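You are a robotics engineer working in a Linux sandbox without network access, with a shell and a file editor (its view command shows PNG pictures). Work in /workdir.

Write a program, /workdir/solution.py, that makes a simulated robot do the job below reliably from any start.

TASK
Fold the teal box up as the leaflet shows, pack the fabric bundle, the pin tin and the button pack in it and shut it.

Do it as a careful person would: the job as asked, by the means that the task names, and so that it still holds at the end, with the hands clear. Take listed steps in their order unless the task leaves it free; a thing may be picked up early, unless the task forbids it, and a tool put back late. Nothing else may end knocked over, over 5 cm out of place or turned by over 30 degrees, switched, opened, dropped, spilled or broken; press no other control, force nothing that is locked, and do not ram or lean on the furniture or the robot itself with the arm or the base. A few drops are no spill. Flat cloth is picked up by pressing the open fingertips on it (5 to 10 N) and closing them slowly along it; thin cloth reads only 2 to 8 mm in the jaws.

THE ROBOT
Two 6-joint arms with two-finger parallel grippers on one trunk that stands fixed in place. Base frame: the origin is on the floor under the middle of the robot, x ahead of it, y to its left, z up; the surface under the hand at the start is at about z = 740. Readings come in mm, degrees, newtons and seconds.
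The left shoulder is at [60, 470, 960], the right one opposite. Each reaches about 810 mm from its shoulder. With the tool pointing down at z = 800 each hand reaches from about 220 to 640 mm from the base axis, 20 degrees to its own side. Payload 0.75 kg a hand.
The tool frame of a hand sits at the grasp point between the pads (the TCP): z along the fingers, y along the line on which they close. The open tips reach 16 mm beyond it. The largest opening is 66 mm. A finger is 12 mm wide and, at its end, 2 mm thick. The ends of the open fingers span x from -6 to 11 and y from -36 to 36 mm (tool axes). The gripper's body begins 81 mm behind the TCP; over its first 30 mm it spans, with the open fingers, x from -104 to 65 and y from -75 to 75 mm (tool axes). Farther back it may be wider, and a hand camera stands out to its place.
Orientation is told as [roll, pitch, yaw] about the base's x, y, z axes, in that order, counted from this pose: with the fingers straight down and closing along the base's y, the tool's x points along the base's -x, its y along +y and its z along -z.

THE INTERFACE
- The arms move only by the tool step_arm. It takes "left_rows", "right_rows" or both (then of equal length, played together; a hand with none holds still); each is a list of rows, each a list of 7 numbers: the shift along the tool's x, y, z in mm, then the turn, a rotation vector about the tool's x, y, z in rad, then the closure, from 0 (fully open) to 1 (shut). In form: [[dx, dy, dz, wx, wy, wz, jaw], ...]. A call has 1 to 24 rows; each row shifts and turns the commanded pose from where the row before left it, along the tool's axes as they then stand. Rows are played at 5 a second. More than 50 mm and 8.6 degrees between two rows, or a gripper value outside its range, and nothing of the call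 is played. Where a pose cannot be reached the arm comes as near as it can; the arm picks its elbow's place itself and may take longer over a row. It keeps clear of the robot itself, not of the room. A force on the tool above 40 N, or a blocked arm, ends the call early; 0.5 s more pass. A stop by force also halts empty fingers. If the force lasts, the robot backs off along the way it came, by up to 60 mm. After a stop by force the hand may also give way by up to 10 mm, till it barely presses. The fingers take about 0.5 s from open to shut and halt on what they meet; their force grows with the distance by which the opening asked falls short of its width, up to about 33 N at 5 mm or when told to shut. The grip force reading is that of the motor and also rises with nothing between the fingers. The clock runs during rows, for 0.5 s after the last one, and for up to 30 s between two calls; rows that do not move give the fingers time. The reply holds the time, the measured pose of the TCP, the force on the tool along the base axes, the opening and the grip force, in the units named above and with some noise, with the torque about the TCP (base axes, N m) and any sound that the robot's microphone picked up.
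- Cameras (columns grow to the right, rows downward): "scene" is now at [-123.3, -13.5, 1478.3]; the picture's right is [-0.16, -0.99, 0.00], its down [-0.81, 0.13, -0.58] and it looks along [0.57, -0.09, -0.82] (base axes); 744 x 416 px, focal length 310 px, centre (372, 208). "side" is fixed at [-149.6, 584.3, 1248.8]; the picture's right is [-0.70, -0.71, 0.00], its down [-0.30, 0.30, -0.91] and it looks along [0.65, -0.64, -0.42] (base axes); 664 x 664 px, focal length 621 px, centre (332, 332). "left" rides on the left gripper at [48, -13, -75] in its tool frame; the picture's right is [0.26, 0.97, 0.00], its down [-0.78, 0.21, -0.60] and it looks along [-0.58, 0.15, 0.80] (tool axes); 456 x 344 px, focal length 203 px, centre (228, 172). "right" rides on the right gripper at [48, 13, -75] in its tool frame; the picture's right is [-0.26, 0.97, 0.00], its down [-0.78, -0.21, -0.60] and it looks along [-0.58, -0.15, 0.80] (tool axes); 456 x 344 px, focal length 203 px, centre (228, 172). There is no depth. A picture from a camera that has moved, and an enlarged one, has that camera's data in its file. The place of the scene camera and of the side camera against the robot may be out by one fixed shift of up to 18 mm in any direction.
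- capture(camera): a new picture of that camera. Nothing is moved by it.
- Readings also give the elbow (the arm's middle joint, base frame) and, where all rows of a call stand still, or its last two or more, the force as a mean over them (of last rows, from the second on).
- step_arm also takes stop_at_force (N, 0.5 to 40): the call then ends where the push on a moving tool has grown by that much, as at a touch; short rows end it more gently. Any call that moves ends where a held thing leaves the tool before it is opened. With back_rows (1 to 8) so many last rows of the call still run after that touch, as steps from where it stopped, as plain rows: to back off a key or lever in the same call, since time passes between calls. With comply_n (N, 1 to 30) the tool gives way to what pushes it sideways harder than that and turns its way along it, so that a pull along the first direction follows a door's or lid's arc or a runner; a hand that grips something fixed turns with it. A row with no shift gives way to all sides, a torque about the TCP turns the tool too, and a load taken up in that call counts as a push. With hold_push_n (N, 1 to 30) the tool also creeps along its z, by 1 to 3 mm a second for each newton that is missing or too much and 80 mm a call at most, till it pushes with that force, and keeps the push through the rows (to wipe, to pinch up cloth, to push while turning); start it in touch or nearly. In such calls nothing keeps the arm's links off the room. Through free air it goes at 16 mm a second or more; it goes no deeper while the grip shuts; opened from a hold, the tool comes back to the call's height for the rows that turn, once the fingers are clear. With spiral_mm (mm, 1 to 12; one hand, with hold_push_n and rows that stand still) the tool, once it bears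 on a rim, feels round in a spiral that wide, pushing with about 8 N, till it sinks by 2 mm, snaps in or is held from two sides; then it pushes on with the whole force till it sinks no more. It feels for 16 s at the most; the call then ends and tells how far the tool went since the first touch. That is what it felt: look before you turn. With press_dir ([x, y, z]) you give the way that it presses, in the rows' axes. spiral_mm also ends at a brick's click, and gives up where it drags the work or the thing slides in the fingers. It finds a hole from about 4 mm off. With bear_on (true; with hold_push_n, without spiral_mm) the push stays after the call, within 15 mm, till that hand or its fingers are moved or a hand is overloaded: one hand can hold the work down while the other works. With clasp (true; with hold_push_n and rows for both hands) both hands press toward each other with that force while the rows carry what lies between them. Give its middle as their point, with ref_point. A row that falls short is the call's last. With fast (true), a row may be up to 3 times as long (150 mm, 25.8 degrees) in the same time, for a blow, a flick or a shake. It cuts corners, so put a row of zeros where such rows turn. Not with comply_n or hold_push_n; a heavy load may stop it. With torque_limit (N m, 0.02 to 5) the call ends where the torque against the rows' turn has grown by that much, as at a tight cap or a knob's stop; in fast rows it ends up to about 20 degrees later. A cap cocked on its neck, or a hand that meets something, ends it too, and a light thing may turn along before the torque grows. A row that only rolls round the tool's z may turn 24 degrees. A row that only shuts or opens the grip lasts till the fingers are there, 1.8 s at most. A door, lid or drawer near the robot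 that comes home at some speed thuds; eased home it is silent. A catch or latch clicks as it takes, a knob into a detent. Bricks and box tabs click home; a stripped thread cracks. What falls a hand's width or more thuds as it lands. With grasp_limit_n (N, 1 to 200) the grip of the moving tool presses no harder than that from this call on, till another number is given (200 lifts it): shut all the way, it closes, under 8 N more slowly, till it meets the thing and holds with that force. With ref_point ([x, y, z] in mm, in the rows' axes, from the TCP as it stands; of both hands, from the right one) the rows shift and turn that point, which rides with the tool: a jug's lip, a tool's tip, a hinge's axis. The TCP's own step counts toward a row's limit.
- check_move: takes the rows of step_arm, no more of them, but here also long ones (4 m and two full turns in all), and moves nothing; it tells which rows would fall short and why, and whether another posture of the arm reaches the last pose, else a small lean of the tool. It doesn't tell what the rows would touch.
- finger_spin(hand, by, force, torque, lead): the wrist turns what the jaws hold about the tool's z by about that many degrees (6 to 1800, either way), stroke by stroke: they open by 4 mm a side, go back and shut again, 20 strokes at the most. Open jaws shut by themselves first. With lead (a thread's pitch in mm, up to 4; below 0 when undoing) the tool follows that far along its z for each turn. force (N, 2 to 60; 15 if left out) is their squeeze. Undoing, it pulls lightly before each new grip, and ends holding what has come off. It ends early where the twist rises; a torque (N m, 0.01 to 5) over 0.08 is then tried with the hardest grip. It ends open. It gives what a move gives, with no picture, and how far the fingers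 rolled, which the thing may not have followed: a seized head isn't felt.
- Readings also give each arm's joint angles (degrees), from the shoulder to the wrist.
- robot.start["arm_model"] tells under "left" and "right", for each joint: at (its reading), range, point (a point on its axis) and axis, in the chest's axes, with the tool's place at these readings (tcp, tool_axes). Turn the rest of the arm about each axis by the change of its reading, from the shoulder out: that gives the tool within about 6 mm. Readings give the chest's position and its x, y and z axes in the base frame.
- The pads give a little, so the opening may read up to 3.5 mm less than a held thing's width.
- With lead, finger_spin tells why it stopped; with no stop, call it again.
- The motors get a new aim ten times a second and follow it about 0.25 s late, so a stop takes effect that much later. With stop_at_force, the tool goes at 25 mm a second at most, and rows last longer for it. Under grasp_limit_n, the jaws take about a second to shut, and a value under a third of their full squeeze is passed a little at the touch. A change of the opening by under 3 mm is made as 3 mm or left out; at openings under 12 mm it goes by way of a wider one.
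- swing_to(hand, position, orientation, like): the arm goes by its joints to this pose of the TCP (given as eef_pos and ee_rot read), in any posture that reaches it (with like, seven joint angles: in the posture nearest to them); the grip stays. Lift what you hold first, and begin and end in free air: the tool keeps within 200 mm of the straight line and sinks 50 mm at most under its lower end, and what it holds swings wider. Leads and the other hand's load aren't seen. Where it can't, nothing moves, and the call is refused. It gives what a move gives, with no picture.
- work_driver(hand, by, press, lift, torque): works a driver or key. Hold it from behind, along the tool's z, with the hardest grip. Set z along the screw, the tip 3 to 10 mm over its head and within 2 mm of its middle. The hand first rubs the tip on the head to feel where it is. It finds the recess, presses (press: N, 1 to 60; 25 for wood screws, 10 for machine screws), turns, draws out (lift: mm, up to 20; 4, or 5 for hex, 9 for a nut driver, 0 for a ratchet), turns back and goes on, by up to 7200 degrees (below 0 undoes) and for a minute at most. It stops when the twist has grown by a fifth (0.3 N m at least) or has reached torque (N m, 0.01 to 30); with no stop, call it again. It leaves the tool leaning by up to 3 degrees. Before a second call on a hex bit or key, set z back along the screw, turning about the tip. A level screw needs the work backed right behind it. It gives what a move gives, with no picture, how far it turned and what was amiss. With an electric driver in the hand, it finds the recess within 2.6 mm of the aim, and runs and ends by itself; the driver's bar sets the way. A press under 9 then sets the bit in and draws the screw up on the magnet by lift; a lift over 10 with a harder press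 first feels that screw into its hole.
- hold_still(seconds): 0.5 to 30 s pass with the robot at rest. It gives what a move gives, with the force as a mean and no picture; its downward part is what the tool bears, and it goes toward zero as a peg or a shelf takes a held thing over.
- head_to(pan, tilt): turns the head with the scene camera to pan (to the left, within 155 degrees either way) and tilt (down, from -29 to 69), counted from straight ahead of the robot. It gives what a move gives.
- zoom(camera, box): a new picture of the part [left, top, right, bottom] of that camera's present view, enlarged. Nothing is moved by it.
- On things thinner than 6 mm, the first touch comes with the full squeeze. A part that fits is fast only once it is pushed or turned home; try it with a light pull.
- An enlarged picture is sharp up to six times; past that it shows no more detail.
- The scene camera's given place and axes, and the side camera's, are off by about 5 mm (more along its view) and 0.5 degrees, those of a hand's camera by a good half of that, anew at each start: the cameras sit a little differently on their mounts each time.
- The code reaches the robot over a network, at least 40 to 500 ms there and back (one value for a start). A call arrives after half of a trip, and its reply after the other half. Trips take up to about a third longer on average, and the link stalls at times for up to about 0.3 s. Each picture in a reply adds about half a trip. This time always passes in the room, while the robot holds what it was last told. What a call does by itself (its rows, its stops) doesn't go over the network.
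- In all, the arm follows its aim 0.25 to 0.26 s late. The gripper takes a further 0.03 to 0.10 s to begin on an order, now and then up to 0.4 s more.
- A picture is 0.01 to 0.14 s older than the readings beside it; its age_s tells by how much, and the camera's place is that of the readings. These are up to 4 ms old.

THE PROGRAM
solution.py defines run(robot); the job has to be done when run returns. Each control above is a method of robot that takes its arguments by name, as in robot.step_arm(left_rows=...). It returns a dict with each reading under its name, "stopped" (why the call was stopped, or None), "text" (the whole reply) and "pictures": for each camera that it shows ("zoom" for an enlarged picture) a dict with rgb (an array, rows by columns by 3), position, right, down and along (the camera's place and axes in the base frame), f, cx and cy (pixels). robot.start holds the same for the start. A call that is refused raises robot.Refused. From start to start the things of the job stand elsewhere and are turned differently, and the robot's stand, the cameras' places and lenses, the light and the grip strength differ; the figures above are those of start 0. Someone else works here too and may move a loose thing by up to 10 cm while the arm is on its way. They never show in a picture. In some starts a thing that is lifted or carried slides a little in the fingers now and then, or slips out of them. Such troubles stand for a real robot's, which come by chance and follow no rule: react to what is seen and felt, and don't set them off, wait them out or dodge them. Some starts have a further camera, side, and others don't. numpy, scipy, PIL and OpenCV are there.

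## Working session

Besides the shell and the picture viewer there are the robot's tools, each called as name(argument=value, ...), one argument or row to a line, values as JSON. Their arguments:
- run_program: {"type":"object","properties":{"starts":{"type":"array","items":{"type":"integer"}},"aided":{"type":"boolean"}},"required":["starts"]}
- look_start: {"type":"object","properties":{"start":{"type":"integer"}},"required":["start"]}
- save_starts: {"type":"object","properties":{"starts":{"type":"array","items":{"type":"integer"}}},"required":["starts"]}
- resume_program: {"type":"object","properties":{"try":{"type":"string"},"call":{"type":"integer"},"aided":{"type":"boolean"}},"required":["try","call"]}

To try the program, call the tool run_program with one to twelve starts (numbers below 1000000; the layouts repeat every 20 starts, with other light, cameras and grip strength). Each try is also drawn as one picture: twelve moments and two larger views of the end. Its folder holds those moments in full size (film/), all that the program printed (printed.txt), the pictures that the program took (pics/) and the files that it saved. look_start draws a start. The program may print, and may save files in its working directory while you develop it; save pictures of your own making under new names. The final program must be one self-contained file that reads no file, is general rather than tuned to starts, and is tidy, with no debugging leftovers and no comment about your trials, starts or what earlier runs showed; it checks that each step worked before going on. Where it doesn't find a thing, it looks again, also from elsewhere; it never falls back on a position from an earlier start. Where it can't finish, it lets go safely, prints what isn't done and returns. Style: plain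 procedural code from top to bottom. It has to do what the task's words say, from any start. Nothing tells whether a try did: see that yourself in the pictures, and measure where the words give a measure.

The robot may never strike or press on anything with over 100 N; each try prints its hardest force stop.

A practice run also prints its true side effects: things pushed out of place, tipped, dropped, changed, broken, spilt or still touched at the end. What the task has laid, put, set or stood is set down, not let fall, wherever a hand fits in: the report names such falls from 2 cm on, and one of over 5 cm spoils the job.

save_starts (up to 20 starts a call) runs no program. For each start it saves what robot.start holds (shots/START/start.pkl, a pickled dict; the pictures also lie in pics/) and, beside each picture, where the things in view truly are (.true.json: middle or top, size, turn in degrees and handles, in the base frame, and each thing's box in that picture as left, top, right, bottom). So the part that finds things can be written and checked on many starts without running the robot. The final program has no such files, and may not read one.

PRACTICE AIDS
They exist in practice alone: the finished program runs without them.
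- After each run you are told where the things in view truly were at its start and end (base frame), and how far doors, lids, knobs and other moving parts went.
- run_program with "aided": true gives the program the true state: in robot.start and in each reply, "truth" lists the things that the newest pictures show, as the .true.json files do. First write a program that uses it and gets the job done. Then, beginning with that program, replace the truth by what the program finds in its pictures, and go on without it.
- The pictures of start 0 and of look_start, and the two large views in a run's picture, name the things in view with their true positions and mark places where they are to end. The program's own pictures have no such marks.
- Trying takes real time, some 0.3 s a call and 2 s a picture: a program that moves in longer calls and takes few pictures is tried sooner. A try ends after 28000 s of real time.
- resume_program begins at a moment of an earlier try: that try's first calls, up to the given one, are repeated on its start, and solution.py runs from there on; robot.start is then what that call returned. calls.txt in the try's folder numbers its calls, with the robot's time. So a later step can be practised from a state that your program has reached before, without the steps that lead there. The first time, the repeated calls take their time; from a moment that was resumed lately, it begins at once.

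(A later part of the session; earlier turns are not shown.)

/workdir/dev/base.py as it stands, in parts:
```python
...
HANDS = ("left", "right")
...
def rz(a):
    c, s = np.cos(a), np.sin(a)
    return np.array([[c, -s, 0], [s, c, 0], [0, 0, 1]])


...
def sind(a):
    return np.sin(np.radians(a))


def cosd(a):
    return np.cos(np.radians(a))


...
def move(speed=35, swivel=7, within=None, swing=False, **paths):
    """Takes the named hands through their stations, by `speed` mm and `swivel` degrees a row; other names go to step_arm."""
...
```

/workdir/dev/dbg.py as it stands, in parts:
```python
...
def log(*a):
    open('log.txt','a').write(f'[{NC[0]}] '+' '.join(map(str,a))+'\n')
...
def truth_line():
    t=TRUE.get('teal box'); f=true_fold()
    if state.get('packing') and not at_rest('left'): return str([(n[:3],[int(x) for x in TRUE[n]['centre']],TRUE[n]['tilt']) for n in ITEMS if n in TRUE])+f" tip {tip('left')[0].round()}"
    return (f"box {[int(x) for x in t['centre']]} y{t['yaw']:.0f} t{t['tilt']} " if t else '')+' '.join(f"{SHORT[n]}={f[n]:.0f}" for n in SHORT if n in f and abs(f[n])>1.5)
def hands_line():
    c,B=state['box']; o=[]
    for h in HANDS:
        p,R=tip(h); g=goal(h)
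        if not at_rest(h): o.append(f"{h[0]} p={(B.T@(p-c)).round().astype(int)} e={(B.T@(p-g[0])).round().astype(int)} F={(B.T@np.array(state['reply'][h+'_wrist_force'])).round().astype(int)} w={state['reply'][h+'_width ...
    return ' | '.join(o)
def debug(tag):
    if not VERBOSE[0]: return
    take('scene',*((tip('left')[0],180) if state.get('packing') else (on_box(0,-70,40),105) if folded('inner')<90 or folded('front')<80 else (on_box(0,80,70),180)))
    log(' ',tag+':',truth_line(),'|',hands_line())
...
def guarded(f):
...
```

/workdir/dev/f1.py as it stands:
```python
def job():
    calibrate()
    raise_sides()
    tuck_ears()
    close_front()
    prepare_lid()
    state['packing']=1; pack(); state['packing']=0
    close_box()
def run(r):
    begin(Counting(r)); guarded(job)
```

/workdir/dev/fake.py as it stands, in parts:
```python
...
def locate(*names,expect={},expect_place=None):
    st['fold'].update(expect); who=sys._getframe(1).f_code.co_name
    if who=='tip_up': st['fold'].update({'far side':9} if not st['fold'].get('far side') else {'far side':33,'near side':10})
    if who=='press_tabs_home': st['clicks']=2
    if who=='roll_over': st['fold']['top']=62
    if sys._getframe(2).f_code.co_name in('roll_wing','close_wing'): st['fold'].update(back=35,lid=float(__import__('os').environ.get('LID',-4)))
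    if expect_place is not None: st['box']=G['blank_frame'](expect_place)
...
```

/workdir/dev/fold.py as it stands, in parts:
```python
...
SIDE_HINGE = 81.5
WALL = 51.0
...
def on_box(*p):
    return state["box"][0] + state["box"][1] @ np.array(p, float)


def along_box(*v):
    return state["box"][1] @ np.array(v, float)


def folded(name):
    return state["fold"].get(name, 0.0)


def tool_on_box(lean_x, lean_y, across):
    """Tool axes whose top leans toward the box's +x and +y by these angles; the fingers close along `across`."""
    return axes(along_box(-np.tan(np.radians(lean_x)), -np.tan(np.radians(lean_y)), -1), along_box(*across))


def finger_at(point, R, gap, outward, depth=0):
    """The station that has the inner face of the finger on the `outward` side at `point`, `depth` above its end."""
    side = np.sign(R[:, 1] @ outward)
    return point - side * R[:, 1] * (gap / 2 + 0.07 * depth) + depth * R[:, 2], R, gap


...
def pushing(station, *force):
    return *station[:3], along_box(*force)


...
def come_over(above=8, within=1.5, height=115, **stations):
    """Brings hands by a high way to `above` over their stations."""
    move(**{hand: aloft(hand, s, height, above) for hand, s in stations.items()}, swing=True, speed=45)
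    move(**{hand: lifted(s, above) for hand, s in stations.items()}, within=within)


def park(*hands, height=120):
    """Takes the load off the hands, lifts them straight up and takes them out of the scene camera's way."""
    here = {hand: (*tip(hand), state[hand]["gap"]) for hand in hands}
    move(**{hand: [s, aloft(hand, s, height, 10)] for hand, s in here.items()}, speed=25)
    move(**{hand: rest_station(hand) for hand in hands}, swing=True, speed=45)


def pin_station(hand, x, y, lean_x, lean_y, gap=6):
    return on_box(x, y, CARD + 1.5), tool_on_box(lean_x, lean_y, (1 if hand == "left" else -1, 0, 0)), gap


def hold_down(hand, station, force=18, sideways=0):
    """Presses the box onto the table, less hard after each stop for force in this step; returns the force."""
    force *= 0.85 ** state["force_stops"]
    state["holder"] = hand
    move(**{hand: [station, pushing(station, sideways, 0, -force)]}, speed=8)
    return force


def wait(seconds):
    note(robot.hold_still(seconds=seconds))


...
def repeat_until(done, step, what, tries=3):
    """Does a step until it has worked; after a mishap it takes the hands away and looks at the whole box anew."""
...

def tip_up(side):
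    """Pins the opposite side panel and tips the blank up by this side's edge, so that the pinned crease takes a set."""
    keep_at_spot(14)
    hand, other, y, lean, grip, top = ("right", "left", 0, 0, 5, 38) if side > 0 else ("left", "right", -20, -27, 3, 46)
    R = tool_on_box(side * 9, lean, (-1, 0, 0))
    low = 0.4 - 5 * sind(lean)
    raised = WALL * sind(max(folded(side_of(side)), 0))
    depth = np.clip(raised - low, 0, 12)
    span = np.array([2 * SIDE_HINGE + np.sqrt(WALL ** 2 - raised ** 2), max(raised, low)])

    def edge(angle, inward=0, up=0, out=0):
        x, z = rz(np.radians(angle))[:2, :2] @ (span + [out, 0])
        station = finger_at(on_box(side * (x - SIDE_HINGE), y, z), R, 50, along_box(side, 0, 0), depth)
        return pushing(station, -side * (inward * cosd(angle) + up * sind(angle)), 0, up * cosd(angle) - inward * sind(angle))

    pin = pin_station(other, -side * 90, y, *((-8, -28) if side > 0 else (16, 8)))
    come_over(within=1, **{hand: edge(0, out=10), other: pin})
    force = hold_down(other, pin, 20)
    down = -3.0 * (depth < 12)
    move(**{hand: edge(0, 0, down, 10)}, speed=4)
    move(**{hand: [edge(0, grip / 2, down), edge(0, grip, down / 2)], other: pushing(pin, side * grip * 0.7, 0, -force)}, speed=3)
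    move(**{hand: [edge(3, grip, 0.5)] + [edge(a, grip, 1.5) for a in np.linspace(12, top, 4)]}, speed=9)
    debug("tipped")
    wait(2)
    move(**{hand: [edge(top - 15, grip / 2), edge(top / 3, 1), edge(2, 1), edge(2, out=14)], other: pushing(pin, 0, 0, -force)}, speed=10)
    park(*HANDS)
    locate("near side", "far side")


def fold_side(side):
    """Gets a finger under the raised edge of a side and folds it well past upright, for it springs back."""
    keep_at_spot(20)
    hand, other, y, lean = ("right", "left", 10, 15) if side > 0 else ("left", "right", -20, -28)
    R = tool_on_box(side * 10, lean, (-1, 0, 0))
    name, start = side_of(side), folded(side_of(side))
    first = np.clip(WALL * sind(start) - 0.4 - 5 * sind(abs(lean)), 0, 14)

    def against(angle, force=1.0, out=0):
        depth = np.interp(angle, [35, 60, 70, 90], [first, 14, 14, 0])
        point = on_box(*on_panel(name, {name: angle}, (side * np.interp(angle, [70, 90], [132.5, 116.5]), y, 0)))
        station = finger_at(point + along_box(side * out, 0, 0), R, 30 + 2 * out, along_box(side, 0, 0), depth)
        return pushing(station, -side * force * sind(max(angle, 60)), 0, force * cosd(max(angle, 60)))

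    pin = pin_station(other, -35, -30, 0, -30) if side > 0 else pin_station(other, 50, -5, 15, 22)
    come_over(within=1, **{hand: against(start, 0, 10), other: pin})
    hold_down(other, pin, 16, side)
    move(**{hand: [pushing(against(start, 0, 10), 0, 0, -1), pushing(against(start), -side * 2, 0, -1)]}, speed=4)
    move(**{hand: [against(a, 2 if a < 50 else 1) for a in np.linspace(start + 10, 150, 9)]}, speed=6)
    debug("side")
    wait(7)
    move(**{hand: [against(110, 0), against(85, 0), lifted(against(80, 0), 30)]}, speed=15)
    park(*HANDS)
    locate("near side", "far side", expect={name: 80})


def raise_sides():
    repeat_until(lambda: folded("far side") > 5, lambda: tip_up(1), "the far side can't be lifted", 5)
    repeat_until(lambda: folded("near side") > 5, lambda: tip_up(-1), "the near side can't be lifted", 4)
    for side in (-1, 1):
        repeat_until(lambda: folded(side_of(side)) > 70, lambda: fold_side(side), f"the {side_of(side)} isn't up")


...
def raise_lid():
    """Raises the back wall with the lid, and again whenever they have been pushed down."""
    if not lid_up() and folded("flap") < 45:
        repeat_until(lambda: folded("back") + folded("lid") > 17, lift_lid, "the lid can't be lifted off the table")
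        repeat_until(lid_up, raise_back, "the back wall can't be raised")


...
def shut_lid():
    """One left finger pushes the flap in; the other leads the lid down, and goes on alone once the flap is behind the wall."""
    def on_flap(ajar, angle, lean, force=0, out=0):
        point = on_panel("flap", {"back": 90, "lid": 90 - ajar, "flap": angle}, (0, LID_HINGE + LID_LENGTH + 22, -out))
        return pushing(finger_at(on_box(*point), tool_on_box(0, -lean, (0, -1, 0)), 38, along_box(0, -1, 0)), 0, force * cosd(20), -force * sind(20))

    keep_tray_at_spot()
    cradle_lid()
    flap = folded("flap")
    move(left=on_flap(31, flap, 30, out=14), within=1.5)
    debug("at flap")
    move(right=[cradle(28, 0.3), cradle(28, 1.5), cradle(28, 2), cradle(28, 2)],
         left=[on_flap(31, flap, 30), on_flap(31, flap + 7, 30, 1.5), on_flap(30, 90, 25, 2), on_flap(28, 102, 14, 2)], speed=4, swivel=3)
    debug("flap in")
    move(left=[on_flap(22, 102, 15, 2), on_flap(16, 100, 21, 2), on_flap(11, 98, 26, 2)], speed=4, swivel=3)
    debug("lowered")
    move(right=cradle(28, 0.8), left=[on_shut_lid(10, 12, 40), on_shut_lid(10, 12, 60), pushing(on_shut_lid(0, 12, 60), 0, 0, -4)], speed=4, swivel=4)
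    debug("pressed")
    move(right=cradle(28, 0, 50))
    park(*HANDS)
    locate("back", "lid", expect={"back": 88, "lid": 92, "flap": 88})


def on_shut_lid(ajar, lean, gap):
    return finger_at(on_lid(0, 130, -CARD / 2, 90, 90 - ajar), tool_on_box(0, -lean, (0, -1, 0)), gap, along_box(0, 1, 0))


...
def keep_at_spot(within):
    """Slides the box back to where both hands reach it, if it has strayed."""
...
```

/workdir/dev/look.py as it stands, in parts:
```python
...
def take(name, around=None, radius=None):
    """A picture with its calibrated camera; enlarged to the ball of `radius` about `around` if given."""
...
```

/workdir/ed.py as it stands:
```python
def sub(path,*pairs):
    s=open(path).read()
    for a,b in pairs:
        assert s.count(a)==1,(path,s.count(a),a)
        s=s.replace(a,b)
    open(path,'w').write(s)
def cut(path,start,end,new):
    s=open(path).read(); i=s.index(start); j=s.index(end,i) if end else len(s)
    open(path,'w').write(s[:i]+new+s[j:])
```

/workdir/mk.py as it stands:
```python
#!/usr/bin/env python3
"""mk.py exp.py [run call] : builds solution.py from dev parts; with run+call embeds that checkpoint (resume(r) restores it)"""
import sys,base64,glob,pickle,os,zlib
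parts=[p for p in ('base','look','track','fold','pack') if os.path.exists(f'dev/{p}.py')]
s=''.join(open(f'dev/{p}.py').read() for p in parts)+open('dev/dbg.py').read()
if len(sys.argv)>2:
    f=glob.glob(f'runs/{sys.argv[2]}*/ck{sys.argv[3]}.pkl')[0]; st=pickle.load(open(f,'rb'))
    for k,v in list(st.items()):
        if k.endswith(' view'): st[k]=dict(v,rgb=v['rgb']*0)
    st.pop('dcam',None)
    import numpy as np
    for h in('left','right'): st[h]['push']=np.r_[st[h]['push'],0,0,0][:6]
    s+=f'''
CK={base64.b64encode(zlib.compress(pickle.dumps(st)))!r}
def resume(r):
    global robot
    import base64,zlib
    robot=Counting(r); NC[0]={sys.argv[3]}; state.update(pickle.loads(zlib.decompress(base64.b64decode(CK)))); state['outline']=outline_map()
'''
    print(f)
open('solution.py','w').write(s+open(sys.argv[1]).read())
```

```bash
cd /workdir && for f in runs/0[56]*_start*/log.txt; do a=$(grep -A1 "hooked" $f | grep locate_lid | sed -E 's/.*(BW=[^ ]+) (L=[^ ]+).*/\1,\2/' | tr '\n' ' '); t=$(grep -c "tipped:" $f); b=$(grep -A2 "back up" $f | grep locate_lid | head -1| sed -E 's/.*(BW=[^ ]+) (L=[^ ]+).*/\1,\2/'); [ -n "$a" ] && echo "${f:5:11} tips $t | $a -> $b"; done | tail -48
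```

```text
056_start11 tips 2 | BW=16/nan,L=-3/-1 BW=18/nan,L=-0/-1  -> BW=38/37,L=-4/-0
056_start2/ tips 1 | BW=15/nan,L=1/-1 BW=19/nan,L=0/-1  -> BW=42/37,L=-4/-0
056_start4/ tips 4 | BW=10/nan,L=12/12  -> BW=39/38,L=13/13
056_start7/ tips 2 | BW=7/nan,L=16/14  -> BW=38/36,L=15/15
056_start9/ tips 2 | BW=13/nan,L=3/1 BW=17/nan,L=3/2  -> BW=36/37,L=5/2
057_start0/ tips 1 | BW=16/nan,L=1/2  -> BW=37/39,L=6/2
057_start1/ tips 1 | BW=15/nan,L=0/-1 BW=19/nan,L=-0/-1  -> BW=37/38,L=0/-0
057_start11 tips 2 | BW=16/nan,L=-3/-1 BW=19/nan,L=-1/-1  -> BW=38/37,L=-4/-0
057_start18 tips 2 | BW=8/nan,L=15/14  -> BW=38/38,L=15/15
057_start4/ tips 2 | BW=14/nan,L=1/-1 BW=19/nan,L=-0/-1  -> BW=37/37,L=0/-0
057_start6/ tips 2 | BW=8/nan,L=15/14  -> BW=39/38,L=13/15
059_start23 tips 2 | BW=11/nan,L=11/8  -> BW=40/38,L=9/9
059_start25 tips 2 | BW=16/nan,L=-2/-1 BW=19/nan,L=0/-0  -> BW=39/38,L=-3/-0
059_start30 tips 1 | BW=14/nan,L=0/-1 BW=18/nan,L=1/-1  -> BW=44/37,L=-5/-0
059_start33 tips 2 | BW=7/nan,L=16/15  -> BW=38/38,L=15/16
059_start37 tips 2 | BW=15/nan,L=1/-1 BW=19/nan,L=1/-0  -> BW=37/37,L=-4/-0
060_start22 tips 2 | BW=7/nan,L=16/14  -> BW=37/37,L=16/15
060_start23 tips 2 | BW=13/nan,L=7/6  -> BW=39/38,L=7/7
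060_start25 tips 2 | BW=15/nan,L=0/-1 BW=19/nan,L=0/-1  -> BW=41/38,L=-3/-0
060_start28 tips 2 | BW=5/nan,L=19/16  -> BW=37/38,L=16/17
060_start30 tips 1 | BW=6/nan,L=16/14  -> BW=39/38,L=13/15
060_start32 tips 3 | BW=8/nan,L=16/14  -> BW=38/37,L=15/16
060_start33 tips 2 | BW=16/nan,L=-3/-1 BW=20/nan,L=-2/-0  -> BW=38/37,L=1/-0
060_start34 tips 2 | BW=14/nan,L=0/-1 BW=18/nan,L=1/-1  -> BW=40/37,L=-5/-0
060_start36 tips 1 | BW=9/nan,L=12/11  -> BW=39/39,L=13/12
060_start37 tips 2 | BW=15/nan,L=3/3  -> BW=48/38,L=-5/4
065_start40 tips 1 | BW=9/nan,L=12/12  -> BW=40/38,L=11/12
065_start44 tips 2 | BW=13/nan,L=8/7  -> BW=38/38,L=11/7
065_start60 tips 1 | BW=7/nan,L=15/13  -> BW=39/38,L=13/14
065_start61 tips 2 | BW=16/nan,L=-2/-1 BW=19/nan,L=0/-0  -> BW=34/37,L=5/-0
065_start62 tips 2 | BW=10/nan,L=12/11  -> BW=41/38,L=10/12
065_start63 tips 2 | BW=13/nan,L=8/5  -> BW=37/38,L=8/5
065_start64 tips 2 | BW=10/nan,L=11/11  -> BW=42/39,L=10/12
065_start65 tips 2 | BW=14/nan,L=0/-1 BW=19/nan,L=-1/-1  -> BW=35/37,L=2/-0
065_start66 tips 2 | BW=10/nan,L=13/12  -> BW=42/39,L=10/13
065_start68 tips 2 | BW=14/nan,L=7/6  -> BW=36/38,L=9/6
069_start67 tips 2 | BW=13/nan,L=2/-1 BW=18/nan,L=1/-1  -> BW=38/37,L=-4/-0
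069_start69 tips 2 | BW=14/nan,L=0/-1 BW=19/nan,L=-0/-1  -> BW=36/37,L=1/-0
069_start71 tips 2 | BW=7/nan,L=14/15  -> BW=38/38,L=15/17
069_start72 tips 2 | BW=8/nan,L=14/12  -> BW=39/38,L=13/13
069_start73 tips 2 | BW=5/nan,L=17/14  -> BW=39/39,L=14/16
069_start74 tips 2 | BW=14/nan,L=3/2  -> BW=43/38,L=-2/2
069_start76 tips 5 | BW=10/nan,L=11/9  -> BW=40/39,L=9/10
069_start78 tips 2 | BW=7/nan,L=14/13  -> BW=39/37,L=14/14
069_start79 tips 2 | BW=5/nan,L=18/16  -> BW=38/38,L=15/18
```

```bash
cd /workdir && python3 - <<'EOF'
import sys; sys.path.insert(0,'.')
from ed import *
sub('dev/fold.py',
('folded("lid") > 17, lift_lid','folded("lid") > 16, lift_lid'),
('left=[on_shut_lid(10, 12, 40), on_shut_lid(10, 12, 60), pushing(on_shut_lid(0, 12, 60), 0, 0, -4)]','left=[on_shut_lid(10, 12, 40), on_shut_lid(10, 10, 62), pushing(on_shut_lid(0, 0, 64), 0, 0, -4)]'))
EOF
ls runs/069_start78/ck5* runs/069_start76/ck5*; grep -B3 "behind" runs/069_start78/log.txt | head -4 | cut -c1-100; grep -h "tipped" runs/06[059]*/log.txt | sed -E 's/ (RBE|LBE|FW|WT|IW|RFE|LFE|BW|L|LF|RW|LW)=[-0-9/na]+//g' | grep -E "l p=\[-[89]" | cut -c15-200
```

```text
runs/069_start76/ck504.pkl
runs/069_start76/ck521.pkl
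runs/069_start76/ck542.pkl
runs/069_start76/ck56.pkl
runs/069_start76/ck562.pkl
runs/069_start76/ck590.pkl
runs/069_start78/ck512.pkl
runs/069_start78/ck535.pkl
runs/069_start78/ck562.pkl
runs/069_start78/ck599.pkl
[556]   scene pin tin: 0.96 [421  49] 6 true [420, 48, 752] 174 t0
[559]   scene button pack: 0.78 [373  46] 3 true [360, 46, 752] 3 t0
[562] locate_lid: at [399  20] y183 err [0.6 0.5 0.4] t0 ag 0.92 BW=36/nan L=15/14 LF=66/67 RBE=84/n
[568]   behind: box [398, 20, 741] y-177 t0 RS=89 LS=89 RBE=84 LBE=84 WT=81 IW=98 BW=37 L=14 LF=67 R
 box [404, -27, 742] y-163 t0 RS=3 | l p=[-88  -3   5] e=[ 2 -3  1] F=[-10   6  26] w=7.0 | r p=[ 39  20 138] e=[-23  20   2] F=[12  9 -1] w=48.6
 box [414, -21, 784] y-162 t31 RS=50 LS=31 | l p=[-90  -3   5] e=[ 0 -3  1] F=[-15  13  24] w=8.4 | r p=[ 42  16 134] e=[-18  16  -1] F=[14  6 -2] w=49.3
 box [401, -30, 742] y-164 t0 RS=11 | l p=[-91  -2   8] e=[-1 -2  3] F=[-13   9  24] w=6.1 | r p=[ 39  19 138] e=[-24  19   2] F=[11  9 -1] w=49.9
 box [416, -25, 788] y-164 t34 RS=41 LS=34 | l p=[-91  -1   7] e=[-1 -1  3] F=[-19  18  23] w=6.1 | r p=[ 37  15 133] e=[-19  15  -1] F=[13  6 -2] w=50.2
 box [409, -26, 742] y-165 t0 RS=12 | l p=[-88  -1   6] e=[ 2 -1  1] F=[-16  15  24] w=7.4 | r p=[ 36  18 141] e=[-26  18   5] F=[11 10 -1] w=49.8
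 box [422, -19, 786] y-165 t33 RS=50 LS=33 | l p=[-91  -2   6] e=[-1 -2  2] F=[-19  16  22] w=6.7 | r p=[ 34  14 136] e=[-19  14   2] F=[14  8 -1] w=50.2
 box [405, -29, 742] y-163 t0 RS=11 | l p=[-90  -3   6] e=[ 0 -3  1] F=[-7 -1 27] w=6.6 | r p=[ 40  19 138] e=[-22  19   2] F=[10  8 -1] w=48.8
 box [417, -23, 788] y-163 t35 RS=46 LS=35 | l p=[-91  -4   5] e=[-1 -4  1] F=[-16  12  25] w=7.0 | r p=[ 37  16 135] e=[-19  16   1] F=[15  7 -1] w=49.9
: box [419, -16, 786] y-166 t33 RS=43 LS=33 | l p=[-89  -2   5] e=[ 1 -2  1] F=[-17  13  24] w=6.2 | r p=[ 40  17 136] e=[-21  17   1] F=[14  8 -1] w=50.8
 box [412, -24, 742] y-163 t0  | l p=[-91  -3   6] e=[-1 -3  2] F=[-14  12  25] w=6.3 | r p=[ 40  20 137] e=[-22  20   1] F=[12  9 -1] w=50.0
 box [410, -21, 742] y-162 t0 RS=14 | l p=[-88  -3   6] e=[ 2 -3  2] F=[-15  11  27] w=7.3 | r p=[ 40  21 137] e=[-22  21   1] F=[11  9 -2] w=50.0
: box [422, -15, 788] y-162 t34 RS=46 LS=34 | l p=[-88  -3   7] e=[ 2 -3  2] F=[-11   4  26] w=8.4 | r p=[ 37  16 134] e=[-16  16   0] F=[16  8 -1] w=50.6
 box [410, -22, 742] y-166 t0 RS=12 | l p=[-89  -4   5] e=[ 1 -4  0] F=[-4 -3 26] w=6.0 | r p=[ 35  22 142] e=[-27  22   6] F=[ 9 10 -2] w=48.8
 box [425, -15, 789] y-166 t36 RS=44 LS=36 | l p=[-90  -3   5] e=[ 0 -3  0] F=[-13   7  25] w=6.0 | r p=[ 33  18 134] e=[-21  18   1] F=[14 10 -2] w=49.3
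 box [399, -26, 742] y-162 t0 RS=9 | l p=[-90  -1   7] e=[ 0 -1  3] F=[-12   8  23] w=6.0 | r p=[ 41  20 138] e=[-22  20   2] F=[12  9 -1] w=50.2
 box [413, -19, 789] y-162 t36 RS=38 LS=36 | l p=[-93  -1   7] e=[-3 -1  2] F=[-10   0  25] w=6.2 | r p=[ 38  15 134] e=[-18  15  -1] F=[14  7 -2] w=50.4
 box [419, -20, 785] y-165 t32 RS=45 LS=32 | l p=[-90  -2   6] e=[ 0 -2  2] F=[-5 -4 24] w=6.7 | r p=[ 42  15 139] e=[-20  15   3] F=[12  7 -1] w=51.0
 box [403, -29, 742] y-163 t0 RS=11 | l p=[-93  -3   7] e=[-3 -3  2] F=[-7 -1 26] w=7.5 | r p=[ 39  20 139] e=[-23  20   3] F=[10  8  0] w=50.2
: box [418, -24, 789] y-163 t36 RS=40 LS=36 | l p=[-89  -5   7] e=[ 1 -5  2] F=[-13   6  27] w=8.5 | r p=[ 35  16 135] e=[-20  16   1] F=[12  7 -2] w=51.0
 box [417, -22, 785] y-165 t32 RS=45 LS=32 | l p=[-90  -2   5] e=[ 0 -2  1] F=[-16  12  26] w=8.4 | r p=[ 43  14 136] e=[-19  14   0] F=[15  6  0] w=50.7
 box [410, -28, 742] y-164 t0 RS=9 | l p=[-92  -4   5] e=[-2 -4  1] F=[-18  13  22] w=9.0 | r p=[ 38  20 139] e=[-25  20   3] F=[11  9 -1] w=49.6
 box [425, -20, 791] y-163 t37 RS=34 LS=37 | l p=[-91  -1   5] e=[-1 -1  1] F=[-13   9  24] w=9.6 | r p=[ 35  18 136] e=[-20  18   1] F=[13  8 -2] w=50.8
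: box [420, -12, 784] y-166 t31 RS=48 LS=31 | l p=[-90   0   5] e=[0 0 1] F=[-5 -3 21] w=7.9 | r p=[ 39  18 135] e=[-21  18   0] F=[14  8 -1] w=50.8
 box [409, -25, 742] y-162 t0 RS=11 | l p=[-92  -2   6] e=[-2 -2  2] F=[-11   6  27] w=5.8 | r p=[ 39  18 139] e=[-23  18   3] F=[10  7 -1] w=49.1
: box [421, -19, 787] y-162 t34 RS=47 LS=34 | l p=[-90  -1   7] e=[ 0 -1  2] F=[-7  2 27] w=6.8 | r p=[ 37  14 136] e=[-18  14   2] F=[13  7 -2] w=49.7
 box [401, -26, 742] y-163 t0 RS=10 | l p=[-88  -2   6] e=[ 2 -2  1] F=[-14  12  24] w=7.2 | r p=[ 41  20 137] e=[-21  20   1] F=[11  9  0] w=50.4
 box [414, -18, 789] y-162 t36 RS=36 LS=36 | l p=[-88  -3   5] e=[ 2 -3  1] F=[-20  19  22] w=9.4 | r p=[ 39  16 133] e=[-16  16  -1] F=[15  7  0] w=51.1
 box [402, -30, 744] y-164 t1 RS=12 | l p=[-91   0   7] e=[-1  0  2] F=[-9  1 25] w=6.7 | r p=[ 39  21 138] e=[-24  21   2] F=[10  8 -1] w=50.6
 box [418, -24, 791] y-164 t37 RS=32 LS=37 | l p=[-91  -2   7] e=[-1 -2  3] F=[-17  12  27] w=5.8 | r p=[ 35  17 132] e=[-19  17  -1] F=[13  8 -2] w=50.9
 box [411, -27, 742] y-164 t0 RS=10 | l p=[-87  -2   6] e=[ 3 -2  1] F=[-17  14  24] w=6.3 | r p=[ 37  20 139] e=[-25  20   3] F=[11 10 -2] w=48.9
 box [424, -20, 790] y-164 t36 RS=40 LS=36 | l p=[-89  -1   6] e=[ 1 -1  1] F=[-19  17  21] w=6.6 | r p=[ 36  18 134] e=[-18  18   0] F=[14  8 -1] w=49.2
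 box [409, -24, 742] y-166 t0 RS=10 | l p=[-90  -1   6] e=[ 0 -1  1] F=[-11   6  27] w=6.0 | r p=[ 35  21 141] e=[-27  21   5] F=[10  9 -2] w=49.6
: box [423, -19, 789] y-166 t36 RS=44 LS=36 | l p=[-90   0   6] e=[0 0 1] F=[-18  17  23] w=7.0 | r p=[ 33  16 136] e=[-23  16   1] F=[13  8 -2] w=51.0
 box [408, -30, 742] y-164 t0 RS=9 | l p=[-91  -4   5] e=[-1 -4  1] F=[ 0 -6 27] w=5.6 | r p=[ 38  21 141] e=[-24  21   5] F=[12  9 -2] w=49.0
 box [423, -21, 790] y-164 t36 RS=36 LS=36 | l p=[-93  -2   5] e=[-3 -2  1] F=[-8  4 25] w=6.6 | r p=[ 37  18 134] e=[-20  18  -1] F=[14  9 -3] w=49.5
 box [400, -29, 742] y-162 t0 RS=8 | l p=[-88   0   6] e=[2 0 2] F=[-11   7  25] w=8.2 | r p=[ 40  21 137] e=[-22  21   1] F=[11  9  0] w=50.4
: box [414, -21, 791] y-162 t37 RS=31 LS=37 | l p=[-90  -1   7] e=[ 0 -1  2] F=[-17  14  23] w=9.1 | r p=[ 39  18 134] e=[-18  18   0] F=[14  7 -2] w=50.7
 box [397, -29, 742] y-162 t0 RS=10 | l p=[-89  -3   6] e=[ 1 -3  2] F=[-14  10  25] w=6.5 | r p=[ 40  19 138] e=[-22  19   2] F=[12  9 -1] w=49.6
: box [410, -20, 787] y-162 t34 RS=44 LS=34 | l p=[-91  -3   6] e=[-1 -3  2] F=[-14  11  24] w=6.1 | r p=[ 37  13 133] e=[-18  13  -1] F=[15  8  0] w=50.2
 box [400, -29, 742] y-163 t0 RS=12 | l p=[-88  -3   5] e=[ 2 -3  1] F=[-18  14  24] w=8.6 | r p=[ 40  19 139] e=[-23  19   3] F=[12  9 -2] w=49.1
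: box [413, -21, 788] y-162 t34 RS=45 LS=34 | l p=[-92  -4   5] e=[-2 -4  1] F=[-13   6  23] w=8.3 | r p=[ 36  16 135] e=[-18  16   1] F=[14  8 -3] w=49.7
 box [400, -25, 742] y-165 t0  | l p=[-91  -4   5] e=[-1 -4  1] F=[-16  15  22] w=6.5 | r p=[ 37  20 140] e=[-25  20   4] F=[10  8 -1] w=49.9
 box [414, -17, 786] y-164 t33 RS=41 LS=33 | l p=[-93  -5   5] e=[-3 -5  1] F=[-5 -2 24] w=5.9 | r p=[ 43  16 136] e=[-19  16   0] F=[12  8 -1] w=50.5
 box [411, -28, 742] y-163 t0 RS=10 | l p=[-88  -4   6] e=[ 2 -4  1] F=[-13   9  25] w=8.1 | r p=[ 39  20 137] e=[-23  20   1] F=[12  9 -2] w=49.6
 box [423, -21, 790] y-163 t36 RS=40 LS=36 | l p=[-88  -3   6] e=[ 2 -3  1] F=[-19  17  26] w=6.3 | r p=[ 37  17 134] e=[-18  17   0] F=[15  9 -2] w=50.0
 box [413, -22, 742] y-165 t0 RS=11 | l p=[-90  -1   4] e=[ 0 -1  0] F=[-19  17  25] w=5.8 | r p=[ 36  20 137] e=[-26  20   1] F=[10 10 -1] w=49.9
: box [430, -15, 789] y-165 t36 RS=42 LS=36 | l p=[-91  -2   4] e=[-1 -2  0] F=[-17  17  22] w=5.8 | r p=[ 33  17 134] e=[-21  17   0] F=[14 11 -2] w=50.2
 box [408, -28, 742] y-163 t0  | l p=[-91  -2   8] e=[-1 -2  3] F=[-7 -2 24] w=7.8 | r p=[ 37  18 139] e=[-25  18   3] F=[12 10 -1] w=50.5
 box [419, -23, 784] y-163 t31 RS=47 LS=31 | l p=[-91  -2   8] e=[-1 -2  3] F=[-7 -3 28] w=6.7 | r p=[ 43  15 137] e=[-19  15   1] F=[14  7 -1] w=50.9
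 box [415, -25, 742] y-166 t0  | l p=[-90  -1   7] e=[ 0 -1  2] F=[-11   5  27] w=5.4 | r p=[ 38  20 137] e=[-24  20   1] F=[10  8  0] w=50.3
 box [414, -22, 742] y-166 t0  | l p=[-89   0   7] e=[1 0 2] F=[-7  2 26] w=5.8 | r p=[ 37  22 137] e=[-26  22   1] F=[11  9 -2] w=50.3
: box [414, -20, 742] y-166 t0  | l p=[-90  -2   6] e=[ 0 -2  2] F=[-13  11  25] w=7.5 | r p=[ 37  21 135] e=[-25  21  -1] F=[ 9  9 -1] w=50.3
: box [412, -18, 742] y-166 t0 RS=5 | l p=[-88  -2   6] e=[ 2 -2  2] F=[-5 -3 27] w=6.3 | r p=[ 38  21 137] e=[-25  21   2] F=[10  9  0] w=50.3
: box [421, -12, 785] y-165 t32 RS=52 LS=32 | l p=[-89  -3   7] e=[ 1 -3  2] F=[-2 -8 25] w=7.7 | r p=[ 38  14 134] e=[-19  14   0] F=[13  8 -1] w=50.8
 box [404, -25, 742] y-163 t0 RS=11 | l p=[-91  -3   6] e=[-1 -3  2] F=[-14  12  25] w=6.7 | r p=[ 39  20 138] e=[-24  20   2] F=[10  9 -1] w=49.0
 box [418, -18, 788] y-163 t35 RS=43 LS=35 | l p=[-92  -2   6] e=[-2 -2  2] F=[-12   8  24] w=7.0 | r p=[ 36  15 134] e=[-18  15   0] F=[14  6 -1] w=49.3
 box [406, -22, 742] y-164 t0 RS=12 | l p=[-90  -4   5] e=[ 0 -4  0] F=[-13  10  24] w=7.7 | r p=[ 38  20 137] e=[-24  20   1] F=[12  9 -2] w=50.0
 box [420, -14, 789] y-164 t36 RS=41 LS=36 | l p=[-89  -3   5] e=[ 1 -3  0] F=[-11   9  25] w=5.6 | r p=[ 35  15 134] e=[-18  15   1] F=[13  8 -2] w=50.4
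```

```bash
cd /workdir && cat > dev/g11.py <<'EOF'
def peek(tag):
    take('scene',on_box(125,0,10),40); take('right')
    log(' ',tag+':',truth_line(),'|',hands_line())
def tip1(side=1,downf=3.0,grip=5,leanx=9):
    hand, other, y, lean, top = "right", "left", 0, 0, 38
    R = tool_on_box(side * leanx, lean, (-1, 0, 0))
    low = 0.4 - 5 * sind(lean)
    span = np.array([2 * SIDE_HINGE + WALL, low])
    def edge(angle, inward=0, up=0, out=0):
        x, z = rz(np.radians(angle))[:2, :2] @ (span + [out, 0])
        station = finger_at(on_box(side * (x - SIDE_HINGE), y, z), R, 50, along_box(side, 0, 0), 0)
        return pushing(station, -side * (inward * cosd(angle) + up * sind(angle)), 0, up * cosd(angle) - inward * sind(angle))
    pin = pin_station(other, -side * 90, y, -8, -28)
    come_over(within=1, **{hand: edge(0, out=10), other: pin})
    force = hold_down(other, pin, 20)
    down = -downf
    move(**{hand: edge(0, 0, down, 10)}, speed=4); peek('down')
    move(**{hand: [edge(0, grip / 2, down), edge(0, grip, down / 2)], other: pushing(pin, side * grip * 0.7, 0, -force)}, speed=3); peek('in')
    move(**{hand: [edge(3, grip, 0.5)]}, speed=9); peek('3')
    move(**{hand: [edge(8, grip, 1.5)]}, speed=9); peek('8')
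    move(**{hand: [edge(12, grip, 1.5)]}, speed=9); peek('12')
    move(**{hand: [edge(12, 0,0,30)], other: pushing(pin, 0, 0, -force)}, speed=10)
    park(*HANDS)
    locate("near side", "far side")
def job():
    tip1()
def run(r):
    resume(r); guarded(job); print(open('log.txt').read())
EOF
python3 mk.py dev/g11.py 069_start76 56
```

```text
runs/069_start76/ck56.pkl
```

resume_program(
  try="069_start76",
  call=56,
  aided=true,
)

```text
start 76: the program ran to its end; ended at 122 s after 30 calls; force stops 0; side effects: none; picture: runs/070_start76/film.png
truly, at the start (base frame, mm): teal box middle [452.0, -23.0, 741.0], turned -169.0 degrees; fabric bundle middle [384.0, 347.0, 749.0], turned -28.0 degrees; teal box inside top [453.0, -25.0, 743.0], turned -169.0 degrees; pin tin middle [494.0, 360.0, 749.0], turned 163.0 degrees; button pack middle [549.0, 270.0, 749.0], turned -158.0 degrees; teal box right side middle [347.0, -43.0, 741.0], turned to -0.0 degrees (shut 90.0, open 0.0); teal box right front ear middle [326.0, 68.0, 741.0], turned to -0.0 degrees (shut 90.0, open 0.0); teal box right back ear middle [368.0, -153.0, 741.0], turned to 0.0 degrees (shut 90.0, open 0.0); teal box front wall middle [431.0, 87.0, 741.0], turned to -0.0 degrees (shut 90.0, open 0.0); teal box inner wall middle [421.0, 144.0, 741.0], turned to -0.0 degrees (shut 90.0, open 0.0); teal box wall top middle [426.0, 116.0, 741.0], turned to -0.0 degrees (shut 90.0, open 0.0); teal box back wall middle [473.0, -133.0, 741.0], turned to -0.0 degrees (shut 90.0, open 0.0); teal box right lid wing middle [399.0, -260.0, 741.0], turned to 0.0 degrees (shut 90.0, open 0.0); teal box left side middle [557.0, -3.0, 741.0], turned to -0.0 degrees (shut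 90.0, open 0.0); teal box left front ear middle [536.0, 108.0, 741.0], turned to -0.0 degrees (shut 90.0, open 0.0); teal box lid middle [493.0, -238.0, 741.0], turned to 0.0 degrees (shut 90.0, open 0.0)
truly, at the end (base frame, mm): teal box middle [417.0, -25.0, 742.0], turned -166.0 degrees; fabric bundle middle [384.0, 347.0, 749.0], turned -28.0 degrees; teal box inside top [417.0, -27.0, 743.0], turned -166.0 degrees; pin tin middle [494.0, 360.0, 749.0], turned 163.0 degrees; button pack middle [549.0, 270.0, 749.0], turned -158.0 degrees; folded yellow t-shirt middle [468.0, -653.0, 771.0], turned -89.0 degrees; teal box lid flap middle [497.0, -337.0, 742.0], turned to -0.0 degrees (shut 90.0, open 0.0); folded yellow t-shirt middle [466.0, -650.0, 750.0], turned -91.0 degrees; teal box right lid wing middle [378.0, -265.0, 742.0], turned to 0.0 degrees (shut 90.0, open 0.0); teal box lid middle [471.0, -237.0, 742.0], turned to 0.0 degrees (shut 90.0, open 0.0); teal box inner wall middle [375.0, 139.0, 742.0], turned to 0.0 degrees (shut 90.0, open 0.0); teal box wall top middle [382.0, 112.0, 742.0], turned to -0.1 degrees (shut 90.0, open 0.0); teal box right back ear middle [341.0, -160.0, 742.0], turned to 0.0 degrees (shut 90.0, open 0.0); teal box left front ear middle [493.0, 111.0, 742.0], turned to 0.0 degrees (shut 90.0, open 0.0); teal box front wall middle [389.0, 84.0, 742.0], turned to 0.4 degrees (shut 90.0, open 0.0); teal box left lid wing middle [566.0, -217.0, 742.0], turned to 0.8 degrees (shut 90.0, open 0.0)
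truly, parts that move: teal box right side turns from 90 (shut) to 0 (open) degrees: -0 at the start, -0 to 9.9 on the way, 0.3 at the end; teal box right front ear turns from 90 (shut) to 0 (open) degrees: -0 at the start, -0 to 0.1 on the way, 0.1 at the end; teal box right back ear turns from 90 (shut) to 0 (open) degrees: 0 at the start, 0 to 0 on the way, 0 at the end; teal box front wall turns from 90 (shut) to 0 (open) degrees: -0 at the start, -0 to 1.6 on the way, 0.4 at the end; teal box inner wall turns from 90 (shut) to 0 (open) degrees: -0 at the start, -0 to 0.1 on the way, 0 at the end; teal box wall top turns from 90 (shut) to 0 (open) degrees: -0 at the start, -0.1 to -0 on the way, -0.1 at the end; teal box back wall turns from 90 (shut) to 0 (open) degrees: -0 at the start, -0 to 2.9 on the way, -0 at the end; teal box right lid wing turns from 90 (shut) to 0 (open) degrees: 0 at the start, 0 to 0 on the way, 0 at the end
end 86 box [417, -25, 742] y-166 t0 
[67]   down: box [416, -26, 742] y-166 t0  | l p=[-90   0   7] e=[0 0 2] F=[-11  26  24] w=5.4 | r p=[118   0   5] e=[0 0 0] F=[2 3 2] w=51.0
[70]   in: box [416, -25, 742] y-166 t0  | l p=[-90   0   6] e=[0 0 2] F=[ 0 -8 23] w=6.6 | r p=[104   4   6] e=[-4  4  1] F=[26  9  8] w=52.0
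[73]   3: box [417, -26, 744] y-166 t2 LS=2 | l p=[-90  -1   6] e=[ 0 -1  2] F=[-3 -7 24] w=6.8 | r p=[103   5  12] e=[-4  5 -3] F=[13 -7 -8] w=51.9
[76]   8: box [418, -26, 750] y-166 t6 RS=5 LS=6 BW=2 | l p=[-91  -1   6] e=[-1 -1  2] F=[-3 -7 24] w=7.0 | r p=[101   5  32] e=[-4  5 -2] F=[16 -2 -6] w=51.9
[79]   12: box [418, -25, 754] y-166 t9 RS=10 LS=9 FW=2 BW=3 | l p=[-91  -1   6] e=[-1 -1  2] F=[-2 -7 23] w=7.0 | r p=[99  5 48] e=[-4  5 -1] F=[18 -1 -5] w=51.9
[86] tip1: at [417 -24] y194 err [-0.5  0.7  0.4] t0 ag 0.98 RS=-1/nan LS=-2/nan ;
```

```bash
cd /workdir && grep -n "on_shut_lid(10, 10, 62)\|> 16, lift_lid" dev/fold.py | cut -c1-80 && python3 - <<'EOF'
import sys; sys.path.insert(0,'.')
from ed import *
cut('dev/fold.py','def tip_up(side):','def fold_side(side):','''def lift_edge(hinge):
    """Pins the blank beyond a side's crease, at x = `hinge`, and lifts the near edge about it, so that this crease takes a set."""
    keep_at_spot(14)
    R = tool_on_box(9, 0, (-1, 0, 0))
    raised = max(WALL * sind(folded("near side")), 0.4)
    depth = min(raised - 0.4, 12)
    span = np.array([SIDE_HINGE - hinge + np.sqrt(WALL ** 2 - raised ** 2), raised])

    def edge(angle, inward=0, up=0, out=0):
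        x, z = rz(np.radians(angle))[:2, :2] @ (span + [out, 0])
        station = finger_at(on_box(hinge + x, 0, z), R, 50, along_box(1, 0, 0), depth)
        return pushing(station, -inward * cosd(angle) - up * sind(angle), 0, up * cosd(angle) - inward * sind(angle))

    pin = pin_station("left", -35 if hinge > 0 else -90, 0, -8, -28)
    come_over(within=1, right=edge(0, out=10), left=pin)
    force = hold_down("left", pin, 20)
    down = -3.0 * (depth < 12)
    move(right=edge(0, 0, down, 10), speed=4)
    move(right=[edge(0, 2.5, down), edge(0, 5, down / 2)], left=pushing(pin, 3.5, 0, -force), speed=3)
    move(right=[edge(3, 5, 0.5)] + [edge(a, 5, 1.5) for a in np.linspace(12, 38, 4)], speed=span[0] / 24)
    debug("tipped")
    wait(2)
    move(right=[edge(23, 2.5), edge(13, 1), edge(2, 1), edge(2, out=14)], left=pushing(pin, 0, 0, -force), speed=10)
    park(*HANDS)
    locate("near side", "far side")


''')
sub('dev/fold.py',('''    repeat_until(lambda: folded("far side") > 5, lambda: tip_up(1), "the far side can't be lifted", 5)
    repeat_until(lambda: folded("near side") > 5, lambda: tip_up(-1), "the near side can't be lifted", 4)
''','''    repeat_until(lambda: folded("near side") > 5, lambda: lift_edge(SIDE_HINGE), "the near side can't be lifted", 6)
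    repeat_until(lambda: folded("far side") > 5, lambda: lift_edge(-SIDE_HINGE), "the far side can't be lifted", 5)
'''))
EOF
cat > dev/g12.py <<'EOF'
def job():
    raise_sides()
def run(r):
    resume(r); guarded(job); print(''.join(l[:200].strip()+'\n' for l in open('log.txt')))
EOF
python3 mk.py dev/f1.py && LID=-2 python3 dev/fake.py | tail -6 | cut -c1-190; python3 mk.py dev/g12.py 069_start76 56
```

```text
490:        repeat_until(lambda: folded("back") + folded("lid") > 16, lift_lid, 
657:    move(right=cradle(28, 0.8), left=[on_shut_lid(10, 12, 40), on_shut_lid(1
! repeat_until:1015 lift_edge:1054 n6 apart20 | r q4>42 reach464 plat13 dq1 body87 box999 q=[ 64  37  96 -10  42 146] | l q4>42 reach538 plat159 dq0 body42 box999 q=[ -45   54   67  -31   42
! lift_edge:1055 park:967 n11 apart36 | l q4>42 reach545 plat159 dq3 body42 box999 q=[ -45   43   64  -25   54 -137] | r q4>42 reach463 plat13 dq3 body87 box999 q=[ 64  25  92  -8  58 143]
! repeat_until:1015 lift_edge:1050 n5 apart22 | r q4>42 reach458 plat17 dq0 body85 box999 q=[ 63  38  94 -10  42 145] | l q4>42 reach538 plat159 dq0 body42 box999 q=[ -45   54   67  -31   42
! repeat_until:1015 lift_edge:1051 n18 apart19 | r q4>43 reach467 plat25 dq0 body86 box999 q=[ 62  36  91  -9  47 142]
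! repeat_until:1015 lift_edge:1054 n6 apart20 | r q4>42 reach464 plat13 dq1 body87 box999 q=[ 64  37  96 -10  42 146] | l q4>42 reach538 plat159 dq0 body42 box999 q=[ -45   54   67  -31   42
! lift_edge:1055 park:967 n11 apart36 | l q4>42 reach545 plat159 dq3 body42 box999 q=[ -45   43   64  -25   54 -137] | r q4>42 reach463 plat13 dq3 body87 box999 q=[ 64  25  92  -8  58 143]
runs/069_start76/ck56.pklTraceback (most recent call last):
  File "/workdir/dev/fake.py", line 60, in <module>
    G['job'](); print('calls, seconds',n)
    ~~~~~~~~^^
  File "<string>", line 1954, in job
  File "<string>", line 1086, in raise_sides
  File "<string>", line 1023, in repeat_until
x.Trouble: the near side can't be lifted
```

```bash
cd /workdir && cat dev/fake.py
```

```text
"""python3 dev/fake.py [-v] [dx dy dyaw]: dry run of the steps with perfect tracking; prints reach/singularity/clearance per move"""
import numpy as np, sys, traceback, pickle, glob
from scipy.spatial import cKDTree
G={'__name__':'x'}; exec(open('/workdir/solution.py').read(),G); st=G['state']
def grid(*r): return np.stack(np.meshgrid(*[np.linspace(a,b,max(2,int(abs(b-a)/8)+1)) for a,b in r]),-1).reshape(-1,3)
BODY=np.vstack([grid((-32,28),(-75,75),(-97,-125)),grid((-110,-62),(-22,22),(-105,-150)),grid((-62,-30),(-12,12),(-110,-130)),grid((-30,30),(-32,32),(-125,-235)),grid((40,62),(-22,22),(-85,-110))])
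def cloud(h,q,gap):
    p,R=G['tip_pose'](h,q); pts=[BODY]
    for s in np.arange(0,98,6):
        w=min(5+.37*s,29); a=gap/2+.07*s; b=gap/2+min(2+.45*s,29)
        for sg in(1,-1): pts.append(grid((-w,w),(sg*a,sg*b),(-s,-s)))
    P=p+np.vstack(pts)@R.T
    e,w,_,_=G['chain'](h,q); F=e+np.linspace(0,1,12)[:,None]*(w-e)
    return np.vstack([P]+[F+d*30 for d in np.r_[np.eye(3),-np.eye(3)]])
def boxcloud():
    import cv2; out=[]
    for n,(_,_,_,c) in G['PANELS'].items():
        c=np.array(c,np.float32); g=grid((c[:,0].min(),c[:,0].max()),(c[:,1].min(),c[:,1].max()),(1.5,1.5))
        g=g[[cv2.pointPolygonTest(c,(float(x),float(y)),True)>-1 for x,y,_ in g]]
        out.append(G['on_panel'](n,st['fold'],g)@st['box'][1].T+st['box'][0])
    return cKDTree(np.vstack(out))
n=[0,0]; SW=[False]
lj=G['lay_out_by_joints']
def lj2(*a): SW[0]=True; return lj(*a)
G['lay_out_by_joints']=lj2
def play(tracks,**o):
    L=len(next(iter(tracks.values()))); m={h:[999,0,9999,0,999,999] for h in tracks}; dm=999; bc=boxcloud() if SW[0] else None; SW[0]=False
    for k in range(L):
        for h,t in tracks.items():
            q,gap,push=t[k]; dq=np.degrees(np.abs(q-st[h]['goal']).max()); st[h].update(goal=q,q=q,gap=gap,push=push)
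            p,R=G['tip_pose'](h,q); a=m[h]; a[0]=min(a[0],abs(np.degrees(q[4]))); a[1]=max(a[1],G['wrist_reach'](h,p,R)); a[3]=max(a[3],dq)
        if k%3==0 or k==L-1 or bc:
            C={h:cloud(h,st[h]['q'],st[h]['gap']) for h in G['HANDS']}
            dm=min(dm,cKDTree(C['left']).query(C['right'][::2])[0].min())
            for h in tracks:
                c=C[h]; m[h][2]=min(m[h][2],np.maximum(c[:,0]-180,c[:,2]-830).min()); m[h][4]=min(m[h][4],c[:len(BODY),2].min()-740)
                if bc: m[h][5]=min(m[h][5],bc.query(c)[0].min())
    n[0]+=1+(L-1)//24; n[1]+=L*.2+.8
    f=[x for x in traceback.extract_stack() if x.filename=='<string>' and x.name not in('move','settle','<lambda>')]
    bad=dm<25 or any(a[0]<14 or a[1]>585 or a[2]<15 or a[3]>17 or a[4]<24 or a[5]<18 for a in m.values())
    if bad or '-v' in sys.argv: print('!' if bad else ' ',*[f'{x.name}:{x.lineno}' for x in f[-2:]],f'n{L} apart{dm:.0f}',*[f"| {h[0]} q4>{a[0]:.0f} reach{a[1]:.0f} plat{a[2]:.0f} dq{a[3]:.0f} body{a[4]:.0f} box{a[5]:.0f} q={np.degrees(st[h]['q']).round().astype(int)}" for h,a in m.items()])
class Rb:
    start={}; Refused=Exception
    def __getattr__(s,k): return lambda **kw: st['reply']
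def locate(*names,expect={},expect_place=None):
    st['fold'].update(expect); who=sys._getframe(1).f_code.co_name
    if who=='tip_up': st['fold'].update({'far side':9} if not st['fold'].get('far side') else {'far side':33,'near side':10})
    if who=='press_tabs_home': st['clicks']=2
    if who=='roll_over': st['fold']['top']=62
    if sys._getframe(2).f_code.co_name in('roll_wing','close_wing'): st['fold'].update(back=35,lid=float(__import__('os').environ.get('LID',-4)))
    if expect_place is not None: st['box']=G['blank_frame'](expect_place)
a=[float(x) for x in sys.argv[1:] if x!='-v']+[0,0,0]
def calibrate():
    st.update(pickle.load(open(glob.glob('/workdir/runs/020_start7/ck77.pkl')[0],'rb')))
    for h in G['HANDS']: st[h]['push']=np.zeros(6); st[h].update(offset=np.zeros(6),shift=np.zeros(3)); st[h]['goal']=st[h]['q']=G['posture'](h,*G['rest_station'](h)[:2])
    st.update(items={},clicks=0,carrying=False,fold={},loose=G['CREASES'],holder=None,force_stops=0); st['reply']=dict(st['reply'],left_width=9,right_width=3,heard='click'); st['box']=G['blank_frame'](G['SPOT']+[a[0],a[1],np.radians(a[2])])
G.update(pack=lambda:None,play=play,FAKE=True,locate=locate,calibrate=calibrate,robot=Rb())
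for k in('debug','checkpoint','learn_friction','note','take','log','print'): G[k]=lambda *a,**k:None
if 'fake_hook' in G: G['fake_hook']()
G['job'](); print('calls, seconds',n)
```

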